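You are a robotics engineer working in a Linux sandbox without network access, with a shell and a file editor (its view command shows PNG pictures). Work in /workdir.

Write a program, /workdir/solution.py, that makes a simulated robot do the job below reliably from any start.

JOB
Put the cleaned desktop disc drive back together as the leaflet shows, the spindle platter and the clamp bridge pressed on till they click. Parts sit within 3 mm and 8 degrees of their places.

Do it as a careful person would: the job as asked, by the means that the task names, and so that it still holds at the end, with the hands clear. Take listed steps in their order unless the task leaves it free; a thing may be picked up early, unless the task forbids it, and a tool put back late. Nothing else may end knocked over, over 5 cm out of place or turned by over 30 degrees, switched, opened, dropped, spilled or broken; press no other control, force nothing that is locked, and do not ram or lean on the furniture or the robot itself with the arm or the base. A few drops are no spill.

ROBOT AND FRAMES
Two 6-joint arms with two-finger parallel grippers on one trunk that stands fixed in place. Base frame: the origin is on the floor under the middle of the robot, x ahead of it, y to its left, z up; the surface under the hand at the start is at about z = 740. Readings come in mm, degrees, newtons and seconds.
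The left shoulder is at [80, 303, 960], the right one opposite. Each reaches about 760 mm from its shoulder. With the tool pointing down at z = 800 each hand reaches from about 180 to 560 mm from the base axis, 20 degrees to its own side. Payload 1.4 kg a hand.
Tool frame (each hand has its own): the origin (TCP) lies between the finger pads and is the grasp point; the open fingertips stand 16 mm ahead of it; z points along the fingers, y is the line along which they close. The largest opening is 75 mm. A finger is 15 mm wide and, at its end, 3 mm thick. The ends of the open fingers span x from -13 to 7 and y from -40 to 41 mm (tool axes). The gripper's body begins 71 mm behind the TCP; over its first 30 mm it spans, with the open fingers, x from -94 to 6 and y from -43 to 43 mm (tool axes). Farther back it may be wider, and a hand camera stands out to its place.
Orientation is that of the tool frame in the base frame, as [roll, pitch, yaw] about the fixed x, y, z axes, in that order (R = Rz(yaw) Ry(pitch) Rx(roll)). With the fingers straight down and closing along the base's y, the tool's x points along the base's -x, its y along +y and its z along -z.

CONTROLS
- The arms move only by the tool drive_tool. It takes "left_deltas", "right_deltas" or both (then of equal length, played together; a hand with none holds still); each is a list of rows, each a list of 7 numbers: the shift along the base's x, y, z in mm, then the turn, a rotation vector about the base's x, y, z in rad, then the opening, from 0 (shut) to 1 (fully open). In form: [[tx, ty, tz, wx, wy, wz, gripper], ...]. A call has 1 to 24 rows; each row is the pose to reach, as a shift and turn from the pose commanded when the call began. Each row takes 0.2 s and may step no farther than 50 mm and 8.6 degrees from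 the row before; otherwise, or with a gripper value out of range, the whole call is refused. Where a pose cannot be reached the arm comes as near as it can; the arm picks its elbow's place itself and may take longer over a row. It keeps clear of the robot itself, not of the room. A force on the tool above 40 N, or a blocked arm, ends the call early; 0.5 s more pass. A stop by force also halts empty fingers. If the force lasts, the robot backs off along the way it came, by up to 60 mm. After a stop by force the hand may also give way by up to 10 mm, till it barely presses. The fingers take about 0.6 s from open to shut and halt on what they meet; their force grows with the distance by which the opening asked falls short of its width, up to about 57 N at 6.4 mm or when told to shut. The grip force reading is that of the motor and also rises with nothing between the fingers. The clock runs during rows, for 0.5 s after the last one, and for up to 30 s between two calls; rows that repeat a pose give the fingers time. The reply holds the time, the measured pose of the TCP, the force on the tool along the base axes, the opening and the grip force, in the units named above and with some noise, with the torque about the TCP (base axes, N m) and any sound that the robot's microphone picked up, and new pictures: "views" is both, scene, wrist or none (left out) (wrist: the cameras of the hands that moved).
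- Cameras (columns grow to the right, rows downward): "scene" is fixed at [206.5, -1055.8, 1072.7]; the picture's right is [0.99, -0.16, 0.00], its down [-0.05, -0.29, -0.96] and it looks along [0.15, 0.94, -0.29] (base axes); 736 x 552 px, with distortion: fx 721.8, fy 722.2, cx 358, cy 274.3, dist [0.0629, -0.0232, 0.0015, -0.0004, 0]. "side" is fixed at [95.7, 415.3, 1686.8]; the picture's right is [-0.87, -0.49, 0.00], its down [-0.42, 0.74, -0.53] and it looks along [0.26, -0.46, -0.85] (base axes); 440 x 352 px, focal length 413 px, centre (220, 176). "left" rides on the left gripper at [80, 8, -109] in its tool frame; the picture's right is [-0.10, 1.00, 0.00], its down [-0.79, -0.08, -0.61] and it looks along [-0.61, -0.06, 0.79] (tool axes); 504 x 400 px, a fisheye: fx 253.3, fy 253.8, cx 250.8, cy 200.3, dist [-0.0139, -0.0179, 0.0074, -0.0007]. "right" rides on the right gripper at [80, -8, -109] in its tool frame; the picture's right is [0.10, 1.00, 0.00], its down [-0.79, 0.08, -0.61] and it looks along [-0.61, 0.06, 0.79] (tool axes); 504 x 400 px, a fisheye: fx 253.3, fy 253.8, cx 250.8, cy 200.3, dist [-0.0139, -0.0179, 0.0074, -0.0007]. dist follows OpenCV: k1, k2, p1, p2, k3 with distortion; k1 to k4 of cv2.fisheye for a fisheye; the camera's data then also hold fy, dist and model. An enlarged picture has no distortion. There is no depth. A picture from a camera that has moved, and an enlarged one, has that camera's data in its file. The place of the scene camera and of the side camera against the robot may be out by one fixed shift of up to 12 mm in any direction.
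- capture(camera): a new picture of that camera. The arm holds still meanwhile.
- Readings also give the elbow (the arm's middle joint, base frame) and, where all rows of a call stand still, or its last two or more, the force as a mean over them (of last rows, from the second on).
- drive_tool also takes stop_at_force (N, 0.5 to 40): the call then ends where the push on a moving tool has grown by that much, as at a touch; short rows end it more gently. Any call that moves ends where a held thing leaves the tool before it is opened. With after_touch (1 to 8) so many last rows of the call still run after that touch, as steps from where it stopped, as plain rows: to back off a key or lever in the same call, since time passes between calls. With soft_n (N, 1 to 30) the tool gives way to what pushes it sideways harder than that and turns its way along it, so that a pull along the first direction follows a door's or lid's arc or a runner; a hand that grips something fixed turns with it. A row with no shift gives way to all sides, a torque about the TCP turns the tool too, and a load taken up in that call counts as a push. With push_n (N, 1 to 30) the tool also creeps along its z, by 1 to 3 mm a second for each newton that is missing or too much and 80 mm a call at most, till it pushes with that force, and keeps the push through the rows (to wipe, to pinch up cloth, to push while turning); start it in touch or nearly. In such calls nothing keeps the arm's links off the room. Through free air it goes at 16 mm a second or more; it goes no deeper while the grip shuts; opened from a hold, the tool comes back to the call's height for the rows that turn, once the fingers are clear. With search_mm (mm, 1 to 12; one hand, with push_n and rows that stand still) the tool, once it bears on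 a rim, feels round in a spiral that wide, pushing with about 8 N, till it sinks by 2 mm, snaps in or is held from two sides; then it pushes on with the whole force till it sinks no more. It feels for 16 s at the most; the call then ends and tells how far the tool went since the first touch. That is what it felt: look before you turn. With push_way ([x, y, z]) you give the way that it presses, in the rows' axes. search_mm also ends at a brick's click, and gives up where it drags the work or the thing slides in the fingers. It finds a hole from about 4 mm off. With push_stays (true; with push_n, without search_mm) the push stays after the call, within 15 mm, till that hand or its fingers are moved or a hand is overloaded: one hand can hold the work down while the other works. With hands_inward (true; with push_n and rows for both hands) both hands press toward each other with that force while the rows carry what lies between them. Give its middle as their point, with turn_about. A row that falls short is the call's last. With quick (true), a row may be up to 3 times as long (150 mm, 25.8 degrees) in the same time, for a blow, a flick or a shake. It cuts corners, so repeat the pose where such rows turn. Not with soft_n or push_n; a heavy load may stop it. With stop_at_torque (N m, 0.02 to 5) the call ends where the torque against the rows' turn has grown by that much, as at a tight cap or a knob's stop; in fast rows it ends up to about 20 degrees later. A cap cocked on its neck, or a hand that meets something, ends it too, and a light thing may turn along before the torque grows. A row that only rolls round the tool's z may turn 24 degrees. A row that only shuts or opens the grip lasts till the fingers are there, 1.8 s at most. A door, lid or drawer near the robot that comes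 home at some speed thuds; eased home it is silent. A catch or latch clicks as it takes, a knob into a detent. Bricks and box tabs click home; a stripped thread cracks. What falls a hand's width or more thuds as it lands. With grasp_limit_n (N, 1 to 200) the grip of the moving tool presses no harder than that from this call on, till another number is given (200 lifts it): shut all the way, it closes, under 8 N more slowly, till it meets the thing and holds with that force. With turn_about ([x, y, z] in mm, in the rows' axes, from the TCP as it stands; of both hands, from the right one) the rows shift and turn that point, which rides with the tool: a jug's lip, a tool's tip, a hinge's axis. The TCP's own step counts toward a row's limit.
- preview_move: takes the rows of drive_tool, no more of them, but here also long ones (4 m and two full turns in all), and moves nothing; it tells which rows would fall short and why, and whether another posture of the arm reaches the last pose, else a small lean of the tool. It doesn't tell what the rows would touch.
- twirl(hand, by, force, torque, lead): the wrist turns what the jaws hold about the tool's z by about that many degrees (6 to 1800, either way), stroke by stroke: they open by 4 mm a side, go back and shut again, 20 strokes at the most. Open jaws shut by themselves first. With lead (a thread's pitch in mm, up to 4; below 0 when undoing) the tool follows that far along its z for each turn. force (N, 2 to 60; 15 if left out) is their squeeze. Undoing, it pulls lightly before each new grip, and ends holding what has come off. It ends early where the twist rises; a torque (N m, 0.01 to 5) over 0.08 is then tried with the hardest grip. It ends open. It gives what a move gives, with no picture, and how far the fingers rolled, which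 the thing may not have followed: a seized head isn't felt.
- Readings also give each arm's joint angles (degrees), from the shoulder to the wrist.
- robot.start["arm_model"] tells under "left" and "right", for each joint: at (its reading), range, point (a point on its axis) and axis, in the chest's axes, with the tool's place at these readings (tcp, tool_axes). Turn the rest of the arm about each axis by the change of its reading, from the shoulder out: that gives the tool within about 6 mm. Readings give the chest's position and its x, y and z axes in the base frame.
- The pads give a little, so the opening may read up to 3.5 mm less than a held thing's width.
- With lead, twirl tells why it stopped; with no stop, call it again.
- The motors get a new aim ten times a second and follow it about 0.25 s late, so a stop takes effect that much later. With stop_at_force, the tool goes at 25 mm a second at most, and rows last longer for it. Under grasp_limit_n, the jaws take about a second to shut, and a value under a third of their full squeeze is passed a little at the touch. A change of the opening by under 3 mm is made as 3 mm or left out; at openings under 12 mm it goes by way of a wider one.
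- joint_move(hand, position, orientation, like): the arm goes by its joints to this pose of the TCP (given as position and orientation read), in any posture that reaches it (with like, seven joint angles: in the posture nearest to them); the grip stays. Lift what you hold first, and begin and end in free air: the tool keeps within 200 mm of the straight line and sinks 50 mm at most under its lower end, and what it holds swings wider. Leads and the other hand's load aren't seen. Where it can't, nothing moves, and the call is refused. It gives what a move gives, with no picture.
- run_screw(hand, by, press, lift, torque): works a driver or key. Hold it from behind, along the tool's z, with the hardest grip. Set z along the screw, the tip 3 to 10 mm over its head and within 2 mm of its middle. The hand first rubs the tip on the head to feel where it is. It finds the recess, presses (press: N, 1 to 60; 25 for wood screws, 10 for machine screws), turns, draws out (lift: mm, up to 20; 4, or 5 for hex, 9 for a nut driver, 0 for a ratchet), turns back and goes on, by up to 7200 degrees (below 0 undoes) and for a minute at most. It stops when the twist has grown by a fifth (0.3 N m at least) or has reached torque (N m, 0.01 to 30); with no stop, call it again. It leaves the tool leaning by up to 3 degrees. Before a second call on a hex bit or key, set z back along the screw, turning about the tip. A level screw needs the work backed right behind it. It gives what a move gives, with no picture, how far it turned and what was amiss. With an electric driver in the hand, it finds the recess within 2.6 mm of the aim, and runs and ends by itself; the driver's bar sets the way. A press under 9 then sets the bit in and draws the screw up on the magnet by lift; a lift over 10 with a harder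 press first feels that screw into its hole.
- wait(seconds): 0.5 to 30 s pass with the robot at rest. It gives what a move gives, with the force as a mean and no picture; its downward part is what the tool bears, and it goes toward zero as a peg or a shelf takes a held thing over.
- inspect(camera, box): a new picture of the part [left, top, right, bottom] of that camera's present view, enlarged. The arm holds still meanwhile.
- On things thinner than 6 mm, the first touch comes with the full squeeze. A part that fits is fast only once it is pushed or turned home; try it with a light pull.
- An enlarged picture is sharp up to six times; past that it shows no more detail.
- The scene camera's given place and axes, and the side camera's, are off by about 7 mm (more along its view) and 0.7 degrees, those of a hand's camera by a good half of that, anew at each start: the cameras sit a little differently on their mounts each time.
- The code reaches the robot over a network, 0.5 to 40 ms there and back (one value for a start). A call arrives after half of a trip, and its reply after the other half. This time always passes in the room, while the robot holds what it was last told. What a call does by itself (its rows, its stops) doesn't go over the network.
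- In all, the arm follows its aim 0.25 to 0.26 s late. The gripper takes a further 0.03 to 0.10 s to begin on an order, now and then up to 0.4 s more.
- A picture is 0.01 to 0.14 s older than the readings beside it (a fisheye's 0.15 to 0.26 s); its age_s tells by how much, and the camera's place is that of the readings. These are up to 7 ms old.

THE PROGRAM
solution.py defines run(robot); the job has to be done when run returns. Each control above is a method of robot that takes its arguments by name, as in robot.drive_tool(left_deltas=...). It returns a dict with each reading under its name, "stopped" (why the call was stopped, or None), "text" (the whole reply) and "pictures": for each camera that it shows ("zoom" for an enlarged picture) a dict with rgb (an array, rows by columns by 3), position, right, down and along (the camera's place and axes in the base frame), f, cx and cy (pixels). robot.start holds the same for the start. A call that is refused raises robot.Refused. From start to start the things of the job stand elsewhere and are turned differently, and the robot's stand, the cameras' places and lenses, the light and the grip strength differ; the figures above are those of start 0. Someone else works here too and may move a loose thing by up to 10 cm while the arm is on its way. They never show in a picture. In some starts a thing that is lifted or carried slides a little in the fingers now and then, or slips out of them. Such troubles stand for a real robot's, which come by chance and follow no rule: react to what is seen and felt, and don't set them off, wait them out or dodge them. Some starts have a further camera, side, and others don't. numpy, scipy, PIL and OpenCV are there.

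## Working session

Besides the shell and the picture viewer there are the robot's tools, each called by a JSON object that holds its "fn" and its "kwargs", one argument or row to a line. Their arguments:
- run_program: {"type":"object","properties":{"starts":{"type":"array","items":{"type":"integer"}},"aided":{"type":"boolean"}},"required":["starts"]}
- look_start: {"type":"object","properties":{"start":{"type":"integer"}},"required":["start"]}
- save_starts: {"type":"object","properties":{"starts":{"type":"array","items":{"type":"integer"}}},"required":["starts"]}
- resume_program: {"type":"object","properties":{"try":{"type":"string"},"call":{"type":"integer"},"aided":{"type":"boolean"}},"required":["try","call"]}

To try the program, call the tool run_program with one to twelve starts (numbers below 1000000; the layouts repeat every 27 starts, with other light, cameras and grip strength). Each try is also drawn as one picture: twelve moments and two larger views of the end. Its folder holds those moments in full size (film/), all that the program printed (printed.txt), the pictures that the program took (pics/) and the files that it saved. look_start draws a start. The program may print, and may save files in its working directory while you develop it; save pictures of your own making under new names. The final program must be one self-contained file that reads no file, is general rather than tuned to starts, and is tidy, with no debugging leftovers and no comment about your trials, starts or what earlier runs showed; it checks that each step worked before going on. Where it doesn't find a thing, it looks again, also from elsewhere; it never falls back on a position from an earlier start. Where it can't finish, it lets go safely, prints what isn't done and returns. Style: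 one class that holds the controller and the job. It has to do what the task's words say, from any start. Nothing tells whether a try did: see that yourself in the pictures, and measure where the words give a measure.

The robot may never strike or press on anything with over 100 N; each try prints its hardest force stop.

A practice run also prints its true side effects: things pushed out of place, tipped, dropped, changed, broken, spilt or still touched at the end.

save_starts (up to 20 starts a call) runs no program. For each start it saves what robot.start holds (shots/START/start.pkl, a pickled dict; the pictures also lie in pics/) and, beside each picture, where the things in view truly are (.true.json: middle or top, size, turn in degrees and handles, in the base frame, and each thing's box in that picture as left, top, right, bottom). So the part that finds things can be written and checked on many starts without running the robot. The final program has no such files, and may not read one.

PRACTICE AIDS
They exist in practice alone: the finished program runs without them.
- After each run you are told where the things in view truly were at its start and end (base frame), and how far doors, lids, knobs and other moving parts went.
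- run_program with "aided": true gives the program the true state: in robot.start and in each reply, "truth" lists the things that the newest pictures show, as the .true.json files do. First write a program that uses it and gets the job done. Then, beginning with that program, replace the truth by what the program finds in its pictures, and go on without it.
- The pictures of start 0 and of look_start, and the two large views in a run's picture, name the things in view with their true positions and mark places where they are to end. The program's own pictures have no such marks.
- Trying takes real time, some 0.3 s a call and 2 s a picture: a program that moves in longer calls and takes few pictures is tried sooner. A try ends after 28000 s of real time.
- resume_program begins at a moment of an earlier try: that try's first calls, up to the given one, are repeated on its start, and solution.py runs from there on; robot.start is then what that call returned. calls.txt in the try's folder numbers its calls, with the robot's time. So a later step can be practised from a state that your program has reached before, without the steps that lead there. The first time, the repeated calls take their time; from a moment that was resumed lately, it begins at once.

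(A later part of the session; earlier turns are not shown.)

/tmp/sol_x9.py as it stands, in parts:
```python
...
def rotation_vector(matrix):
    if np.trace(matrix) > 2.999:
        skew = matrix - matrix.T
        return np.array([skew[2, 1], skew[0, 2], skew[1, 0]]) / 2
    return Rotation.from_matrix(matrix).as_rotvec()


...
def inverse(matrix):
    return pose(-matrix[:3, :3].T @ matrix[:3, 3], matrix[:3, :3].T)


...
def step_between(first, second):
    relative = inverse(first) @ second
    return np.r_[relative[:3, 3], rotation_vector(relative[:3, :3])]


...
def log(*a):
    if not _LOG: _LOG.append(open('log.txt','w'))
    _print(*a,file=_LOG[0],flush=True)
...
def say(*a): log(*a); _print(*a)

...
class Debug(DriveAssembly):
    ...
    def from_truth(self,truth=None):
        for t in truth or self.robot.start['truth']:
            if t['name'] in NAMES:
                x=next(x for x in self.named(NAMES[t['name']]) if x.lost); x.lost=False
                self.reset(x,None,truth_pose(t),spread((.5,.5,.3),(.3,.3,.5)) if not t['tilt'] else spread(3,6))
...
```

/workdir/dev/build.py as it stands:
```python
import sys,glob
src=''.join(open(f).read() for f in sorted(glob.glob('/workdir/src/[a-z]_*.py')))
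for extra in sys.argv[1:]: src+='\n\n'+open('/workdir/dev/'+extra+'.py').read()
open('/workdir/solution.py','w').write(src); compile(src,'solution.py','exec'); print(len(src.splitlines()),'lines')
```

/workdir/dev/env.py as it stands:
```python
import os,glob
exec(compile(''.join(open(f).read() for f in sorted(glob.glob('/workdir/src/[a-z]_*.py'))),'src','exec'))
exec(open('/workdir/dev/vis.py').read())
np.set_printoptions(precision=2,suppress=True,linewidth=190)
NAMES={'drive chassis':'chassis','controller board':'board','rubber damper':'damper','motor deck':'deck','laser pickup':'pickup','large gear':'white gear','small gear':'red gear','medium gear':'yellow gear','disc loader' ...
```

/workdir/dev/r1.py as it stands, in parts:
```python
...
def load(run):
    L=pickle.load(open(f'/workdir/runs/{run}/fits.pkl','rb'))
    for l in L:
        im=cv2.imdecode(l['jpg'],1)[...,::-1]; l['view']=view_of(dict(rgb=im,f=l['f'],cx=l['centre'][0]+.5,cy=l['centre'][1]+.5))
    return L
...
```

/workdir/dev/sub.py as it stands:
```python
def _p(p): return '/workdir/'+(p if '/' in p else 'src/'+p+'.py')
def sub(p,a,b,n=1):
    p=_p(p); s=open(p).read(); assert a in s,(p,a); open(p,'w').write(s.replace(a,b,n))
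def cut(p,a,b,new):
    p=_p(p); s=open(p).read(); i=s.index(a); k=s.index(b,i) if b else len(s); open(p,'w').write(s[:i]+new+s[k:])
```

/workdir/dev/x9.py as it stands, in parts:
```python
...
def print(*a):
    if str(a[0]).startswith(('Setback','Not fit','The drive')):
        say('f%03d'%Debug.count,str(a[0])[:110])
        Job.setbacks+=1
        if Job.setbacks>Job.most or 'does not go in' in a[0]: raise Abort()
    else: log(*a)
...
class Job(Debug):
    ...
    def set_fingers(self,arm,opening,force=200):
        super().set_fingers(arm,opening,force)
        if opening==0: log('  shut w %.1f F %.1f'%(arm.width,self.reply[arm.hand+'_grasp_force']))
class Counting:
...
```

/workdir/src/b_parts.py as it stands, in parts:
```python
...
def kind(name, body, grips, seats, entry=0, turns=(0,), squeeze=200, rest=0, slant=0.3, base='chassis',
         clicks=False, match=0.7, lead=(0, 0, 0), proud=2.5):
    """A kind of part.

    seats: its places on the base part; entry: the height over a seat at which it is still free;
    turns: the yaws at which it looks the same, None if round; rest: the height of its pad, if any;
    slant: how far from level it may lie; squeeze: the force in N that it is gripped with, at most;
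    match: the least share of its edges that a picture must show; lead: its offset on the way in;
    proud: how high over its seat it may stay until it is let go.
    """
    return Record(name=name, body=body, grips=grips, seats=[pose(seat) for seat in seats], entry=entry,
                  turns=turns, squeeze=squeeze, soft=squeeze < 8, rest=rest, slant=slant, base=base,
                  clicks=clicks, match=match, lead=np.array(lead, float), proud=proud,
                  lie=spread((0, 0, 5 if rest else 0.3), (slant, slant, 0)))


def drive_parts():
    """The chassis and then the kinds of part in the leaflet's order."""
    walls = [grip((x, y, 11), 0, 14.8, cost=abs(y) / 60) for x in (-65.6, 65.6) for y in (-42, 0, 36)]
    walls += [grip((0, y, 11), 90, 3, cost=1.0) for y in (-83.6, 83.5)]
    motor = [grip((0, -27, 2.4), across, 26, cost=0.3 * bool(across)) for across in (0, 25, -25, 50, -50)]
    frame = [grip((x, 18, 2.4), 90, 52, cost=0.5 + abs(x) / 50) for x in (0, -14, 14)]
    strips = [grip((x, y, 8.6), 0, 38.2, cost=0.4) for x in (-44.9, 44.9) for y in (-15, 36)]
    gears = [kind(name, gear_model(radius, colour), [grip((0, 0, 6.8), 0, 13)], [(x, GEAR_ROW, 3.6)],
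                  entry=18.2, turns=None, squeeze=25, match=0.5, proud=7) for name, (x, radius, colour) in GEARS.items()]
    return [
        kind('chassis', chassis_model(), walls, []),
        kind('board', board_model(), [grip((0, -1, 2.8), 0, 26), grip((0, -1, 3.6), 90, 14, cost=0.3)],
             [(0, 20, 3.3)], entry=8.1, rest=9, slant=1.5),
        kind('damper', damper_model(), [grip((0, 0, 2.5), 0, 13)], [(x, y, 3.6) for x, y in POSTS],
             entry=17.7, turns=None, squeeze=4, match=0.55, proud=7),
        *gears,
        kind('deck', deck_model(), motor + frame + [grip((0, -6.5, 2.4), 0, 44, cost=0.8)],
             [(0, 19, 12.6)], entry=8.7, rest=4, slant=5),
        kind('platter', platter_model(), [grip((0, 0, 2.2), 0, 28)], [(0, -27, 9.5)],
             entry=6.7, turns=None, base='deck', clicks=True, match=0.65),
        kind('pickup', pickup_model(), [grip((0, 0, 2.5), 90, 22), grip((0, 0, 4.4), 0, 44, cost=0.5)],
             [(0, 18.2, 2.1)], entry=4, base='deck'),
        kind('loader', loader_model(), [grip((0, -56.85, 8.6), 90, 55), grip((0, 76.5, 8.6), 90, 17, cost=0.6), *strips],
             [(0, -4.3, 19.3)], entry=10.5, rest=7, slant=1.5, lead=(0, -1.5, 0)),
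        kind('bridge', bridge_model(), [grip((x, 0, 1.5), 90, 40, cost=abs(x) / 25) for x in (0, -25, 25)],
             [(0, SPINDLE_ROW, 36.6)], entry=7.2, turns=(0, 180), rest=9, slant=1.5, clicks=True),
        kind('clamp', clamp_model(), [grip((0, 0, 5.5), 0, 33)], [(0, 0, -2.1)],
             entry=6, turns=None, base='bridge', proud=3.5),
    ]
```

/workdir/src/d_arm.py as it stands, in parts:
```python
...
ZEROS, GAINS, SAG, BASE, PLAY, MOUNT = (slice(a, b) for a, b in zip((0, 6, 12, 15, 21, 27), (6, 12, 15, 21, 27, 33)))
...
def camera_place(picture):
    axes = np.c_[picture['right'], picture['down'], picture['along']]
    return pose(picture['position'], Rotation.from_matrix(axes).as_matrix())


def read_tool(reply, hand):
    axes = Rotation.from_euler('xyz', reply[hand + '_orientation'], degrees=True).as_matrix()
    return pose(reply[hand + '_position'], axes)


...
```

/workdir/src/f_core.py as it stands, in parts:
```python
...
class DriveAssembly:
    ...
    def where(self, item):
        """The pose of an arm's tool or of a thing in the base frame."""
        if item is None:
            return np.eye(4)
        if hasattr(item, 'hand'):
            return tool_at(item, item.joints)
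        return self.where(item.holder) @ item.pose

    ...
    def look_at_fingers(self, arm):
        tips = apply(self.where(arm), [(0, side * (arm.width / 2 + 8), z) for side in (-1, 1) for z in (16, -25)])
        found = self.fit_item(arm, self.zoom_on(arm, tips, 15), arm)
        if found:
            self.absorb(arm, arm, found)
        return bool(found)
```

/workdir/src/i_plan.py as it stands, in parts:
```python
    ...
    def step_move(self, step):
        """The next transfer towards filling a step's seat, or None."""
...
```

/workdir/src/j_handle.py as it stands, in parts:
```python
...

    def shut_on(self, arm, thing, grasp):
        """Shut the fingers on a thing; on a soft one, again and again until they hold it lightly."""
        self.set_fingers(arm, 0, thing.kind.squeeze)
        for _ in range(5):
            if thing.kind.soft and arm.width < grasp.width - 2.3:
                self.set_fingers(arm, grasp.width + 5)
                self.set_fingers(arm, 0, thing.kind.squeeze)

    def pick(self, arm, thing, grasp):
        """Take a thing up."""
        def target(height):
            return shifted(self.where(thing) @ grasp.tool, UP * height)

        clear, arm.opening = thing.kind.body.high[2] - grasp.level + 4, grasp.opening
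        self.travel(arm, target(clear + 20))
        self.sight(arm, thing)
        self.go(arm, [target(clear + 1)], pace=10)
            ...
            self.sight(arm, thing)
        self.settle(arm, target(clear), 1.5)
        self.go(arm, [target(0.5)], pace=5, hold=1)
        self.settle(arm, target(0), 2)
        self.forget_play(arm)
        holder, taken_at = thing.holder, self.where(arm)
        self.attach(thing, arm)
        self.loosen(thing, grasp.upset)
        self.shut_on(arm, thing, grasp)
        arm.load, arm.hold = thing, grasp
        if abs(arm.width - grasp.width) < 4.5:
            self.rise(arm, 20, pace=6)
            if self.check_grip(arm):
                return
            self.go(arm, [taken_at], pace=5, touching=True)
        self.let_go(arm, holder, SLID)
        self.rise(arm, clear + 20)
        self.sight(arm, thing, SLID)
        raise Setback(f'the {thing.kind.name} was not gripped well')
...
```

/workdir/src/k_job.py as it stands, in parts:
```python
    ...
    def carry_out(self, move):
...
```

```bash
cd /workdir; awk '/^== damper R-10/,/^lim 10/' runs/030_start12/log.txt | cut -c1-130 | head -80; for s in 28 35 37 38 40 31 45 21 26 36; do grep -E "^==|glide|offset" runs/029_start$s/log.txt | awk -v s=$s '/^==/{n=$2" "$3; next} /glide/{g=$0; c++; next} /offset/{if(c>=9)print s,n,g,substr($0,1,50); c=0}' ; done | cut -c1-150
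```

```text
== damper R-10 w13 SEAT [1.2] t=40 real 44 call 38
   f016 r damper m=0.95 n=173 s=1.2 [-3.3  2.2  1. ] [ 0.3  0.6 -0. ]
   f017 r damper m=0.93 n=191 s=0.8 [-0.5  0.4 -0.1] [-0.1  0.3 -0. ]
  shut w 10.3 F 7.4
   f018 r damper m=0.89 n=161 s=1.7 [ 0.1 -0.7  2.2] [ 0.9 -0.5 -0. ]
  picked w 10.3 F 8.3 [ 2.2 -2.1  0.9] [ 0.  -0.   0.2]
   f019 r chassis m=0.82 n=643 s=1.4 [-0.2  3.  -1. ] [ 0.5 -0.4 -0.1]
   f020 r damper m=0.80 n=160 s=0.4 [-0.6  0.6  1.9] [ 0.3 -0.7  0.5]
   f021 r damper m=0.88 n=160 s=0.4 [-0.7  0.6  1.9] [ 0.7 -0.5  0. ]
   f022 r chassis m=0.88 n=753 s=0.7 [-0.4  0.6 -0.1] [ 0.   0.1 -0.1]
  offset [  0.6  -0.9  25.5   0.3   0.3 -95.1] [1.4, 0.5, -0.3]
  glide [-0.4  0.3  7.9]
  glide [0.2 0.1 3.5]
  glide [-1.  -0.3  1.1]
  glide [0.3 0.3 2.3]
  glide [-0.3  0.   0.1]
  glide [ 0.1  0.7 -0.6]
  glide [ 0.1  0.7 -0.7]
  glide [ 0.1  0.5 -0.8]
  glide [ 0.4 -0.  -1. ]
   f023 r damper m=0.88 n=158 s=0.4 [-0.6  0.5  1.6] [ 0.8 -0.4 -0. ]
   f024 r chassis m=0.81 n=657 s=1.0 [ 0.6  0.1 -0.3] [-0. -0. -0.]
  offset [ -1.3   1.9  17.5   0.2   0.3 -95.4] [-1.5, -0.7, 1.6]
   f025 r damper m=0.89 n=161 s=0.3 [-0.6  0.5  1.7] [ 0.6 -0.6  0.1]
   f026 r damper m=0.89 n=160 s=0.3 [-0.5  0.5  1.6] [ 0.4 -0.4  0.6]
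   f027 r chassis m=0.85 n=740 s=0.8 [-0.4 -0.2  0.7] [-0.   0.1 -0. ]
  offset [  0.3   0.6  24.7   0.1  -0.  -95.4] [0.2, 0.2, -0.8]
  glide [-0.3 -0.7  8.4]
  glide [-0.7 -0.3  3.7]
  glide [-0.3 -0.9  1.6]
  glide [-0.1 -0.3  1. ]
  glide [ 0.5  0.  -0.1]
  glide [ 0.5  0.2 -0.6]
  glide [ 0.6  0.2 -0.8]
  glide [ 0.8  0.2 -1. ]
  glide [ 0.7  0.2 -1.2]
   f028 r damper m=0.89 n=158 s=0.4 [-0.6  0.5  1.7] [ 0.5 -0.1  0.6]
   f029 r chassis m=0.83 n=688 s=1.2 [-0.1 -0.1 -0.7] [-0.1  0.   0. ]
  offset [ -0.9   2.2  17.6   0.1   0.2 -95.4] [0.3, -0.9, 1.7]
   f030 r damper m=0.88 n=161 s=0.3 [-0.4  0.4  1.3] [ 0.7 -0.6  0. ]
   f031 r damper m=0.90 n=160 s=0.3 [-0.6  0.5  1.8] [ 0.2 -0.5 -0.2]
   f032 r chassis m=0.88 n=739 s=0.5 [-0.3  0.4  0.3] [0. 0. 0.]
  offset [  1.3  -2.3  23.    0.1  -0.1 -95.3] [1.2, 0.3, 0.0]
  glide [1.8 1.7 7.9]
  glide [-0.5  0.5  4.3]
  glide [ 0.8 -1.5  3.1]
  glide [ 0.7 -1.2  1.6]
  glide [ 0.9 -1.2  1.1]
  glide [ 0.8 -0.6 -0.2]
  glide [ 0.2 -0.  -4. ]
   f033 r damper m=0.90 n=158 s=0.3 [-0.5  0.4  1.3] [ 0.6 -0.2 -0.1]
   f034 r chassis m=0.85 n=715 s=0.7 [-0.   0.  -0.5] [-0.1  0.  -0. ]
  offset [ -0.    0.4  14.4   0.1  -0.1 -95.1] [-1.5, -0.5, 0.7]
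  bear 3.5 [-1.9, -1.8, 5.0] [-0.2 -1.  -0.9]
  bear 1 [-0.4, -1.7, 1.4] [ 1.  -1.1  1. ]
   f035 r damper m=0.88 n=152 s=0.2 [-0.4  0.3  1.2] [ 0.2 -0.3 -0.1]
   f036 r chassis m=0.81 n=673 s=0.5 [-0.3 -0.2 -0.1] [-0.1  0.  -0. ]
  offset [ -0.3   0.1   0.3   0.2   0.1 -95.5] [-0.4, -1.7, 1.4]
   f037 r chassis m=0.83 n=694 s=1.2 [0.2 0.8 0.6] [ 0.1 -0.1  0. ]
   f038 r damper m=0.95 n=170 s=0.3 [-0.2  0.1  0.4] [-0.1 -0.1 -0. ]
  seated damper [ -0.3   0.1   0.5  -0.    0.1 -95.5]
lim 10.0 ok plunges 3
35 board R10   glide [ 0.4 -0.1 -0.5]   offset [ 2.3 -0.6  7.8 -0.1 -0.1 -0.2] [0.0, -1.
35 board R10   glide [ 0.1  0.7 -0.7]   offset [ 2.8  0.8  7.9  0.  -0.2 -0.1] [-0.7, -0
35 white gear   glide [-0.7 -0.1 -3.4]   offset [  0.1   0.1  14.6   0.1   0.2 -47.9] [0.
35 bridge L0   glide [ 0.7 -0.1  0.7]   offset [-1.6  3.5 10.   0.4  1.7 -0.4] [0.6, 0.2
35 bridge L0   glide [ 1.  -0.5  1. ]   offset [-0.5  4.6 10.  -0.2  1.9 -0.8] [-1.2, 0.
35 bridge L0   glide [ 0.2 -0.4 -1.2]   offset [ 0.3  3.2  6.4 -0.7  0.6 -1.1] [-0.9, -1
35 bridge L0   glide [-0.1  1.6 -0.4]   offset [-7.6  1.4  7.5  1.4  3.7  1.3] [-2.6, -0
35 bridge L0   glide [ 1.6 -2.2  1.9]   offset [ 2.9  4.5  9.8  0.6  1.5 -0.4] [-0.8, 0.
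35 bridge L0   glide [-1.8  1.4 -1.8]   offset [-0.5  0.5  5.3 -0.5  0.1 -0.3] [-0.2, 0.
35 bridge L0   glide [ 1.1 -0.5  1.9]   offset [-3.5  1.9  9.7  0.3  1.4  0. ] [-0.9, 1.
35 bridge L0   glide [ 0.9 -0.1 -2.2]   offset [ 0.1  0.5  5.   0.2  0.2 -0.3] [0.1, 0.3
37 damper R-10   glide [ 0.5 -0.3 -1.1]   offset [   1.9   -0.9   17.6    1.1    0.9 -143.
37 damper R-10   glide [ 0.5  0.5 -2.3]   offset [   2.4    0.3   15.6    0.1    0.3 -143.
37 damper R10   glide [ 0.1 -0.7 -0.7]   offset [  2.6  -0.9  17.2  -0.   -0.2 143.2] [1.
37 damper R10   glide [ 0.4  0.6 -3.2]   offset [  1.   -0.4  14.3   0.3  -0.2 143.4] [0.
37 white gear   glide [-0.1  0.2 -1. ]   offset [ 2.3 -0.8 18.4  0.1 -0.1 47.8] [-2.9, 2.
38 board R0   glide [-0.1 -0.1 -3.1]   offset [ 0.6 -0.4  4.4 -0.1 -0.1  0. ] [1.0, -1.
38 white gear   glide [-0.3 -0.1 -3.2]   offset [   0.2   -0.    14.5   -0.    -0.1 -143.
38 pickup R28   glide [ 0.3 -0.1 -2.8]   offset [-0.6 -0.4  0.8  0.1  0.2  0.1] [-0.9, 0.
38 loader R0   glide [-0.1 -0.1 -2.9]   offset [-0.5 -0.8  7.7  0.1  0.1 -0. ] [-0.4, 0.
31 deck L0   glide [-0.6  0.9 -3.2]   offset [ 0.2  0.   5.4  0.1  0.2 -0.2] [-1.1, 0.
31 bridge L10   glide [ 0.8 -1.   0.2]   offset [ 1.5 -0.1  7.8 -0.2 -0.3  0.1] [-1.2, -0
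45 damper R10   glide [ 0.3 -0.1 -0.3]   offset [  1.8   1.3  16.9   0.4  -0.4 178.7] [0.
45 damper R-10   glide [ 0.3 -0.9  0.2]   offset [   2.7    2.6   17.8    0.6    0.4 -143.
45 damper R-10   glide [ 0.8  0.7 -0.8]   offset [ -2.4   1.7  17.1   0.4   0.  107.4] [-0
21 board R10   glide [-0.1 -0.4 -3.9]   offset [ 0.3  0.3  4.5 -0.1 -0.2 -0.2] [1.3, -0.
21 damper R-10   glide [ 0.  -0.1 -2.8]   offset [ -0.   -0.   15.1   0.1  -0.1 -47.5] [0.
26 yellow gear   glide [ 1.4 -0.1  0.3]   offset [ -1.2  -1.4  18.2  -0.5  -0.1 -95.7] [0.
26 loader L0   glide [-0.1  0.8 -3. ]   offset [-1.3 -2.2  7.6 -0.2 -0.1 -0. ] [-1.8, 0.
36 damper L0   glide [-0.3  0.5 -1.7]   offset [ 1.5 -2.2 16.2 -0.1 -0.  47.7] [-0.3, 0.
```

```bash
cd /workdir; export OMP_NUM_THREADS=1 OPENBLAS_NUM_THREADS=1; cat > dev/g3.py <<'EOF'
exec(open('/workdir/dev/env.py').read())
import pickle
for s in (0,12,21,25,26,28,35,37,39):
    st=pickle.load(open('/workdir/shots/%d/start.pkl'%s,'rb'))
    o=[]
    for h in ('left','right'):
        m=inverse(read_tool(st,h))@camera_place(st['pictures'][h]); o.append('%s %s'%(m[:3,3],np.degrees(rotation_vector(m[:3,:3]))))
    print(s,*o)
print(st['pictures']['right'].keys(), st['pictures']['right']['position'],st['pictures']['right']['right'],st['right_position'],st['right_orientation'])
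EOF
timeout 100 python3 dev/g3.py; ls runs/030_start12/pics | head -5; ls runs/030_start12/pics | wc -l
```

```text
0 [  81.17    7.07 -109.33] [-28.36 -31.45  91.82] [  79.18   -7.97 -109.12] [-30.54 -27.84  81.11]
12 [  80.15    6.48 -109.58] [-28.51 -31.27  91.69] [  79.39   -7.46 -108.93] [-30.68 -27.66  81.03]
21 [  79.05    8.   -109.59] [-28.52 -31.31  91.76] [  80.68   -7.25 -109.15] [-30.65 -27.65  81.12]
25 [  80.72    6.85 -109.4 ] [-28.47 -31.35  91.73] [  79.21   -7.64 -109.61] [-30.56 -27.71  81.09]
26 [  79.11    7.39 -109.43] [-28.51 -31.44  91.75] [  79.88   -7.37 -109.1 ] [-30.57 -27.82  81.06]
28 [  81.25    9.08 -109.33] [-28.49 -31.44  91.72] [  80.24   -9.12 -109.03] [-30.64 -27.83  81.02]
35 [  78.65    7.08 -109.22] [-28.48 -31.41  91.78] [  81.25   -6.7  -108.49] [-30.6  -27.76  81.06]
37 [  83.63    8.76 -107.98] [-28.48 -31.43  91.8 ] [  79.88   -8.96 -109.23] [-30.61 -27.73  81.16]
39 [  79.84    9.5  -109.56] [-28.45 -31.4   91.77] [  80.95   -8.4  -109.03] [-30.54 -27.74  81.14]
dict_keys(['position', 'right', 'down', 'along', 'f', 'cx', 'cy', 'fy', 'dist', 'model', 'age_s', 'rgb']) [ 223.2 -354.4 1069.7] [-0.1   0.99  0.  ] [304.1, -345.2, 960.7] [179.8, 0.0, -179.7]
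000_left.json
000_left.png
000_right.json
000_right.png
000_scene.json
90
```

```bash
cd /workdir; export OMP_NUM_THREADS=1 OPENBLAS_NUM_THREADS=1; cat > dev/x13.py <<'EOF'
np.set_printoptions(precision=2)
def run(robot):
    h='right'; st=robot.start
    def m(r,p): x=inverse(read_tool(r,h))@camera_place(p); return '%s %s'%(x[:3,3],np.degrees(rotation_vector(x[:3,:3])))
    say('start',m(st,st['pictures'][h]))
    for rows in ([[0,0,0,0,0,0,1]]*2,[[20,0,-20,0,0,0,1]]*2,[[0,20,-20,0,0,0.1,1]]*4,[[0,0,-2,0,0,0,1]]*2):
        r=robot.drive_tool(right_deltas=rows,views='wrist'); z=robot.inspect(camera=h,box=[100,100,200,200])['pictures']['zoom']; time.process_time(); w=robot.wait(seconds=2)
        say(m(r,r['pictures'][h]),'|',m(r,z),'|',np.subtract(w[h+'_position'],r[h+'_position']))
EOF
python3 dev/build.py debug x13
```

```text
1939 lines
```

{"fn": "run_program", "kwargs": {
  "starts": [12,37],
  "aided": true
}}

```text
start 12: the program ran to its end; ended at 14 s after 12 calls; force stops 0; side effects: none; picture: runs/031_start12/film.png
truly, at the start (base frame, mm): drive chassis middle [503.0, -100.0, 762.0], turned -92.0 degrees; controller board middle [627.0, -314.0, 753.0], turned -93.0 degrees; rubber damper middle [464.0, -401.0, 744.0], turned 28.0 degrees; rubber damper middle [623.0, -190.0, 744.0], turned 57.0 degrees; rubber damper middle [618.0, -240.0, 744.0], turned -133.0 degrees; rubber damper middle [313.0, -371.0, 744.0], turned 28.0 degrees; motor deck middle [507.0, -274.0, 758.0], turned 106.0 degrees; laser pickup middle [384.0, -538.0, 745.0], turned -40.0 degrees; large gear middle [350.0, -299.0, 747.0], turned -123.0 degrees; small gear middle [567.0, -502.0, 747.0], turned -166.0 degrees; medium gear middle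 [287.0, -196.0, 747.0], turned 168.0 degrees; disc loader middle [352.0, 93.0, 746.0], turned 178.0 degrees; clamp disc middle [373.0, -37.0, 746.0], turned 55.0 degrees; spindle platter middle [365.0, -442.0, 745.0], turned -119.0 degrees; clamp bridge middle [438.0, 275.0, 753.0], turned -8.0 degrees; antistatic pad middle [493.0, 100.0, 747.0], turned -90.0 degrees
truly, at the end (base frame, mm): drive chassis middle [503.0, -100.0, 762.0], turned -92.0 degrees; controller board middle [627.0, -314.0, 753.0], turned -93.0 degrees; rubber damper middle [464.0, -401.0, 744.0], turned 28.0 degrees; rubber damper middle [623.0, -190.0, 744.0], turned 57.0 degrees; rubber damper middle [618.0, -240.0, 744.0], turned -133.0 degrees; rubber damper middle [313.0, -371.0, 744.0], turned 28.0 degrees; motor deck middle [507.0, -274.0, 758.0], turned 106.0 degrees; laser pickup middle [384.0, -538.0, 745.0], turned -40.0 degrees; large gear middle [350.0, -299.0, 747.0], turned -123.0 degrees; small gear middle [567.0, -502.0, 747.0], turned -166.0 degrees; medium gear middle [287.0, -196.0, 747.0], turned 168.0 degrees; disc loader middle [352.0, 93.0, 746.0], turned 178.0 degrees; clamp disc middle [373.0, -37.0, 746.0], turned 55.0 degrees; spindle platter middle [365.0, -442.0, 745.0], turned -119.0 degrees; clamp bridge middle [438.0, 275.0, 753.0], turned -8.0 degrees; antistatic pad middle [498.0, -294.0, 745.0], turned -105.0 degrees
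start [  79.39   -7.46 -108.93] [-30.68 -27.66  81.03]
[  79.29   -7.37 -108.94] [-30.6  -27.72  81.  ] | [  79.29   -7.37 -108.94] [-30.6  -27.72  81.  ] | [0. 0. 0.]
[  79.29   -7.51 -109.42] [-30.57 -27.71  80.98] | [  79.29   -7.4  -109.52] [-30.57 -27.71  80.99] | [0. 0. 0.]
[  79.43   -7.68 -109.44] [-30.62 -27.61  81.04] | [  79.43   -7.68 -109.44] [-30.62 -27.61  81.04] | [ 0.   0.  -0.1]
[  79.3    -7.38 -109.46] [-30.6  -27.65  81.09] | [  79.3    -7.38 -109.46] [-30.6  -27.65  81.09] | [-0.1  0.   0. ]

start 37: the program ran to its end; ended at 14 s after 12 calls; force stops 0; side effects: none; picture: runs/031_start37/film.png
truly, at the start (base frame, mm): drive chassis middle [557.0, -45.0, 762.0], turned 1.0 degrees; controller board middle [704.0, -209.0, 753.0], turned -87.0 degrees; rubber damper middle [377.0, -257.0, 744.0], turned -177.0 degrees; rubber damper middle [533.0, -381.0, 744.0], turned 112.0 degrees; rubber damper middle [472.0, -271.0, 744.0], turned -8.0 degrees; rubber damper middle [528.0, -291.0, 744.0], turned -102.0 degrees; motor deck middle [432.0, -353.0, 756.0], turned -76.0 degrees; laser pickup middle [444.0, -329.0, 745.0], turned 144.0 degrees; large gear middle [687.0, 38.0, 747.0], turned -9.0 degrees; small gear middle [488.0, -233.0, 747.0], turned 169.0 degrees; medium gear middle [361.0, -45.0, 747.0], turned 34.0 degrees; disc loader middle [502.0, 185.0, 756.0], turned -83.0 degrees; clamp disc middle [368.0, 162.0, 746.0], turned 71.0 degrees; spindle platter middle [391.0, -183.0, 745.0], turned -135.0 degrees; clamp bridge middle [547.0, 366.0, 753.0], turned 21.0 degrees; antistatic pad middle [547.0, 366.0, 744.0], turned -69.0 degrees
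truly, at the end (base frame, mm): drive chassis middle [557.0, -45.0, 762.0], turned 1.0 degrees; controller board middle [704.0, -209.0, 753.0], turned -87.0 degrees; rubber damper middle [377.0, -257.0, 744.0], turned -177.0 degrees; rubber damper middle [533.0, -381.0, 744.0], turned 112.0 degrees; rubber damper middle [472.0, -271.0, 744.0], turned -8.0 degrees; rubber damper middle [528.0, -291.0, 744.0], turned -102.0 degrees; motor deck middle [432.0, -353.0, 756.0], turned -76.0 degrees; laser pickup middle [444.0, -329.0, 745.0], turned 144.0 degrees; large gear middle [687.0, 38.0, 747.0], turned -9.0 degrees; small gear middle [488.0, -233.0, 747.0], turned 169.0 degrees; medium gear middle [361.0, -45.0, 747.0], turned 34.0 degrees; disc loader middle [502.0, 185.0, 756.0], turned -83.0 degrees; clamp disc middle [368.0, 162.0, 746.0], turned 71.0 degrees; spindle platter middle [391.0, -183.0, 745.0], turned -135.0 degrees; clamp bridge middle [547.0, 366.0, 753.0], turned 21.0 degrees; antistatic pad middle [547.0, 366.0, 744.0], turned -69.0 degrees
start [  79.88   -8.96 -109.23] [-30.61 -27.73  81.16]
[  79.88   -8.86 -109.23] [-30.61 -27.73  81.16] | [  79.88   -8.86 -109.23] [-30.61 -27.73  81.16] | [0. 0. 0.]
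[  79.6    -9.06 -109.11] [-30.6  -27.68  81.15] | [  79.6    -9.06 -109.11] [-30.6  -27.68  81.15] | [ 0.1 -0.5 -0.1]
[  79.75   -9.11 -109.4 ] [-30.61 -27.74  81.18] | [  79.75   -9.11 -109.4 ] [-30.61 -27.74  81.18] | [-0.1  0.   0. ]
[  79.85   -9.1  -109.1 ] [-30.63 -27.76  81.15] | [  79.85   -9.1  -109.1 ] [-30.63 -27.76  81.15] | [-0.1  0.  -0.1]
```

```bash
cd /workdir; export OMP_NUM_THREADS=1 OPENBLAS_NUM_THREADS=1; cat > /tmp/e.py <<'EOF'
exec(open('/workdir/dev/sub.py').read())
cut('j_handle',"    def shut_on(","    def pick(","")
sub('j_handle',"        self.shut_on(arm, thing, grasp)\n","        self.set_fingers(arm, 0, thing.kind.squeeze)\n")
sub('j_handle',"if abs(arm.width - grasp.width) < 4.5:","if -4.5 - 2 * thing.kind.soft < arm.width - grasp.width < 4.5:")
sub('b_parts',"squeeze=4,","squeeze=12,")
sub('b_parts',"soft=squeeze < 8","soft=squeeze < 20")
EOF
python3 /tmp/e.py; cat > dev/x12.py <<'EOF'
class Soft(Job):
    step=None
    def off(self,tag,arm):
        if arm.load and self.step: log('     ~',tag,step_between(self.where(self.step.base)@self.step.seat,self.where(arm.load))[:3],np.round(np.degrees(arm.motors)*100).astype(int),np.round(np.degrees(arm.joints-arm.motors)*100).astype(int)[[0,4]],arm.errors[PLAY][:3])
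    def send(self,arm,*a,**k):
        r=super().send(arm,*a,**k); self.off('send',arm); return r
    def zoom(self,arm,box):
        r=super().zoom(arm,box); self.off('zoom',arm); return r
    def absorb(self,arm,item,f):
        super().absorb(arm,item,f); self.off('absorb',arm)
STATES=False
def run(robot):
    j=Soft(Counting(robot)); j.from_truth(); j.bare[:]=True; j.sited=True
    for arm in j.arms: j.look_at_fingers(arm)
    for step in j.steps[1:5]:
        f0=Job.feels; j.step=step
        try:
            for k in range(3):
                m=j.step_move(step); j.carry_out(m)
                if step.part: break
            say('ok plunges',Job.feels-f0)
        except Setback as e:
            say('SETBACK',e); break
EOF
python3 dev/build.py debug x9 x12
```

```text
2005 lines
```

{"fn": "run_program", "kwargs": {
  "starts": [12,45],
  "aided": true
}}

```text
start 12: the program ran to its end; ended at 150 s after 142 calls; force stops 0; side effects: none; picture: runs/032_start12/film.png
truly, at the start (base frame, mm): drive chassis middle [503.0, -100.0, 762.0], turned -92.0 degrees; controller board middle [627.0, -314.0, 753.0], turned -93.0 degrees; rubber damper middle [464.0, -401.0, 744.0], turned 28.0 degrees; rubber damper middle [623.0, -190.0, 744.0], turned 57.0 degrees; rubber damper middle [618.0, -240.0, 744.0], turned -133.0 degrees; rubber damper middle [313.0, -371.0, 744.0], turned 28.0 degrees; motor deck middle [507.0, -274.0, 758.0], turned 106.0 degrees; laser pickup middle [384.0, -538.0, 745.0], turned -40.0 degrees; large gear middle [350.0, -299.0, 747.0], turned -123.0 degrees; small gear middle [567.0, -502.0, 747.0], turned -166.0 degrees; medium gear middle [287.0, -196.0, 747.0], turned 168.0 degrees; disc loader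 middle [352.0, 93.0, 746.0], turned 178.0 degrees; clamp disc middle [373.0, -37.0, 746.0], turned 55.0 degrees; spindle platter middle [365.0, -442.0, 745.0], turned -119.0 degrees; clamp bridge middle [438.0, 275.0, 753.0], turned -8.0 degrees; antistatic pad middle [493.0, 100.0, 747.0], turned -90.0 degrees
truly, at the end (base frame, mm): drive chassis middle [503.0, -100.0, 762.0], turned -92.0 degrees; controller board middle [627.0, -314.0, 753.0], turned -93.0 degrees; rubber damper middle [566.0, -64.0, 748.0], turned 60.0 degrees; rubber damper middle [480.0, -137.0, 748.0], turned 135.0 degrees; rubber damper middle [483.0, -61.0, 748.0], turned -57.0 degrees; rubber damper middle [564.0, -139.0, 748.0], turned 168.0 degrees; motor deck middle [507.0, -274.0, 758.0], turned 106.0 degrees; laser pickup middle [384.0, -538.0, 745.0], turned -40.0 degrees; large gear middle [350.0, -299.0, 747.0], turned -123.0 degrees; small gear middle [567.0, -502.0, 747.0], turned -166.0 degrees; medium gear middle [287.0, -196.0, 747.0], turned 168.0 degrees; disc loader middle [352.0, 93.0, 746.0], turned 178.0 degrees; clamp disc middle [373.0, -37.0, 746.0], turned 55.0 degrees; spindle platter middle [365.0, -442.0, 745.0], turned -119.0 degrees; clamp bridge middle [438.0, 275.0, 753.0], turned -8.0 degrees; antistatic pad middle [498.0, -294.0, 745.0], turned -105.0 degrees
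ok plunges 1
ok plunges 1
ok plunges 1
ok plunges 1

start 45: the program ran to its end; ended at 135 s after 141 calls; force stops 0; side effects: none; picture: runs/032_start45/film.png
truly, at the start (base frame, mm): drive chassis middle [560.0, -84.0, 762.0], turned -111.0 degrees; controller board middle [697.0, -388.0, 753.0], turned -54.0 degrees; rubber damper middle [424.0, -233.0, 744.0], turned -110.0 degrees; rubber damper middle [359.0, -148.0, 744.0], turned -102.0 degrees; rubber damper middle [448.0, -459.0, 744.0], turned -149.0 degrees; rubber damper middle [543.0, -353.0, 744.0], turned -75.0 degrees; motor deck middle [426.0, -351.0, 748.0], turned 84.0 degrees; laser pickup middle [369.0, -535.0, 745.0], turned 120.0 degrees; large gear middle [355.0, -82.0, 747.0], turned 127.0 degrees; small gear middle [407.0, -455.0, 747.0], turned 49.0 degrees; medium gear middle [499.0, -227.0, 747.0], turned -41.0 degrees; disc loader middle [497.0, 116.0, 756.0], turned -87.0 degrees; clamp disc middle [416.0, -112.0, 746.0], turned 83.0 degrees; spindle platter middle [526.0, -547.0, 745.0], turned -97.0 degrees; clamp bridge middle [519.0, 264.0, 753.0], turned 36.0 degrees; antistatic pad middle [593.0, -285.0, 745.0], turned -90.0 degrees
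truly, at the end (base frame, mm): drive chassis middle [560.0, -84.0, 762.0], turned -111.0 degrees; controller board middle [697.0, -388.0, 753.0], turned -54.0 degrees; rubber damper middle [526.0, -112.0, 748.0], turned -72.0 degrees; rubber damper middle [605.0, -141.0, 748.0], turned -145.0 degrees; rubber damper middle [632.0, -71.0, 748.0], turned -111.0 degrees; rubber damper middle [553.0, -41.0, 748.0], turned -6.0 degrees; motor deck middle [426.0, -351.0, 748.0], turned 84.0 degrees; laser pickup middle [369.0, -535.0, 745.0], turned 120.0 degrees; large gear middle [355.0, -82.0, 747.0], turned 127.0 degrees; small gear middle [407.0, -455.0, 747.0], turned 49.0 degrees; medium gear middle [499.0, -227.0, 747.0], turned -41.0 degrees; disc loader middle [497.0, 116.0, 756.0], turned -87.0 degrees; clamp disc middle [416.0, -112.0, 746.0], turned 83.0 degrees; spindle platter middle [526.0, -547.0, 745.0], turned -97.0 degrees; clamp bridge middle [519.0, 264.0, 753.0], turned 36.0 degrees; antistatic pad middle [593.0, -285.0, 745.0], turned -90.0 degrees
ok plunges 1
ok plunges 1
ok plunges 1
ok plunges 1
```

```bash
cd /workdir; wc -l src/*.py; ls dev runs | head -150
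```

```text
  210 src/a_geom.py
  175 src/b_parts.py
  197 src/c_fit.py
  177 src/d_arm.py
  116 src/e_space.py
   83 src/e_spot.py
  213 src/f_core.py
   89 src/g_move.py
  135 src/h_find.py
  150 src/i_plan.py
  207 src/j_handle.py
   94 src/k_job.py
 1846 total
dev:
arm1.py
arm2.py
arm_fits.pkl
base.py
build.py
cal2.py
cal3.py
cal4.py
cal5.py
calib.py
camerr.py
close.py
debug.py
e1.py
e2.py
e3.py
env.py
fr.py
g1.py
g2.py
g3.py
h1.py
h2.py
h3.py
id1.py
id2.py
id3.py
id4.py
kin.py
l.sh
lay.py
m.sh
models0.py
montage.py
off.py
p1.py
p2.py
params.json
plot.py
pmodels.py
r1.py
s1.py
s2.py
s3.py
sub.py
t1.py
t2.py
t3.py
t4.py
t5.py
tri.py
truth.py
vis.py
x1.py
x10.py
x11.py
x12.py
x13.py
x2.py
x3.py
x4.py
x5.py
x6.py
x7.py
x8.py
x9.py

runs:
002_start1
004_start4
005_start0
006_start16
006_start26
007_start0
007_start15
007_start17
007_start23
007_start9
008_start6
009_start6
010_start6
011_start6
012_start21
013_start21
014_start1
014_start2
014_start3
014_start5
015_start2
015_start21
015_start3
016_start21
016_start3
016_start5
017_start2
018_start21
018_start26
018_start3
019_start21
019_start26
019_start9
020_start0
020_start1
021_start10
021_start11
021_start12
021_start13
021_start2
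021_start3
021_start4
021_start5
021_start6
021_start7
021_start8
021_start9
022_start12
022_start14
022_start15
022_start16
022_start17
022_start18
022_start19
022_start20
022_start21
022_start3
023_start0
023_start1
023_start12
023_start13
023_start22
023_start23
023_start24
023_start25
023_start26
023_start6
024_start12
024_start21
024_start25
024_start26
025_start21
025_start25
026_start12
026_start21
027_start12
027_start21
027_start25
027_start26
028_start12
028_start25
```

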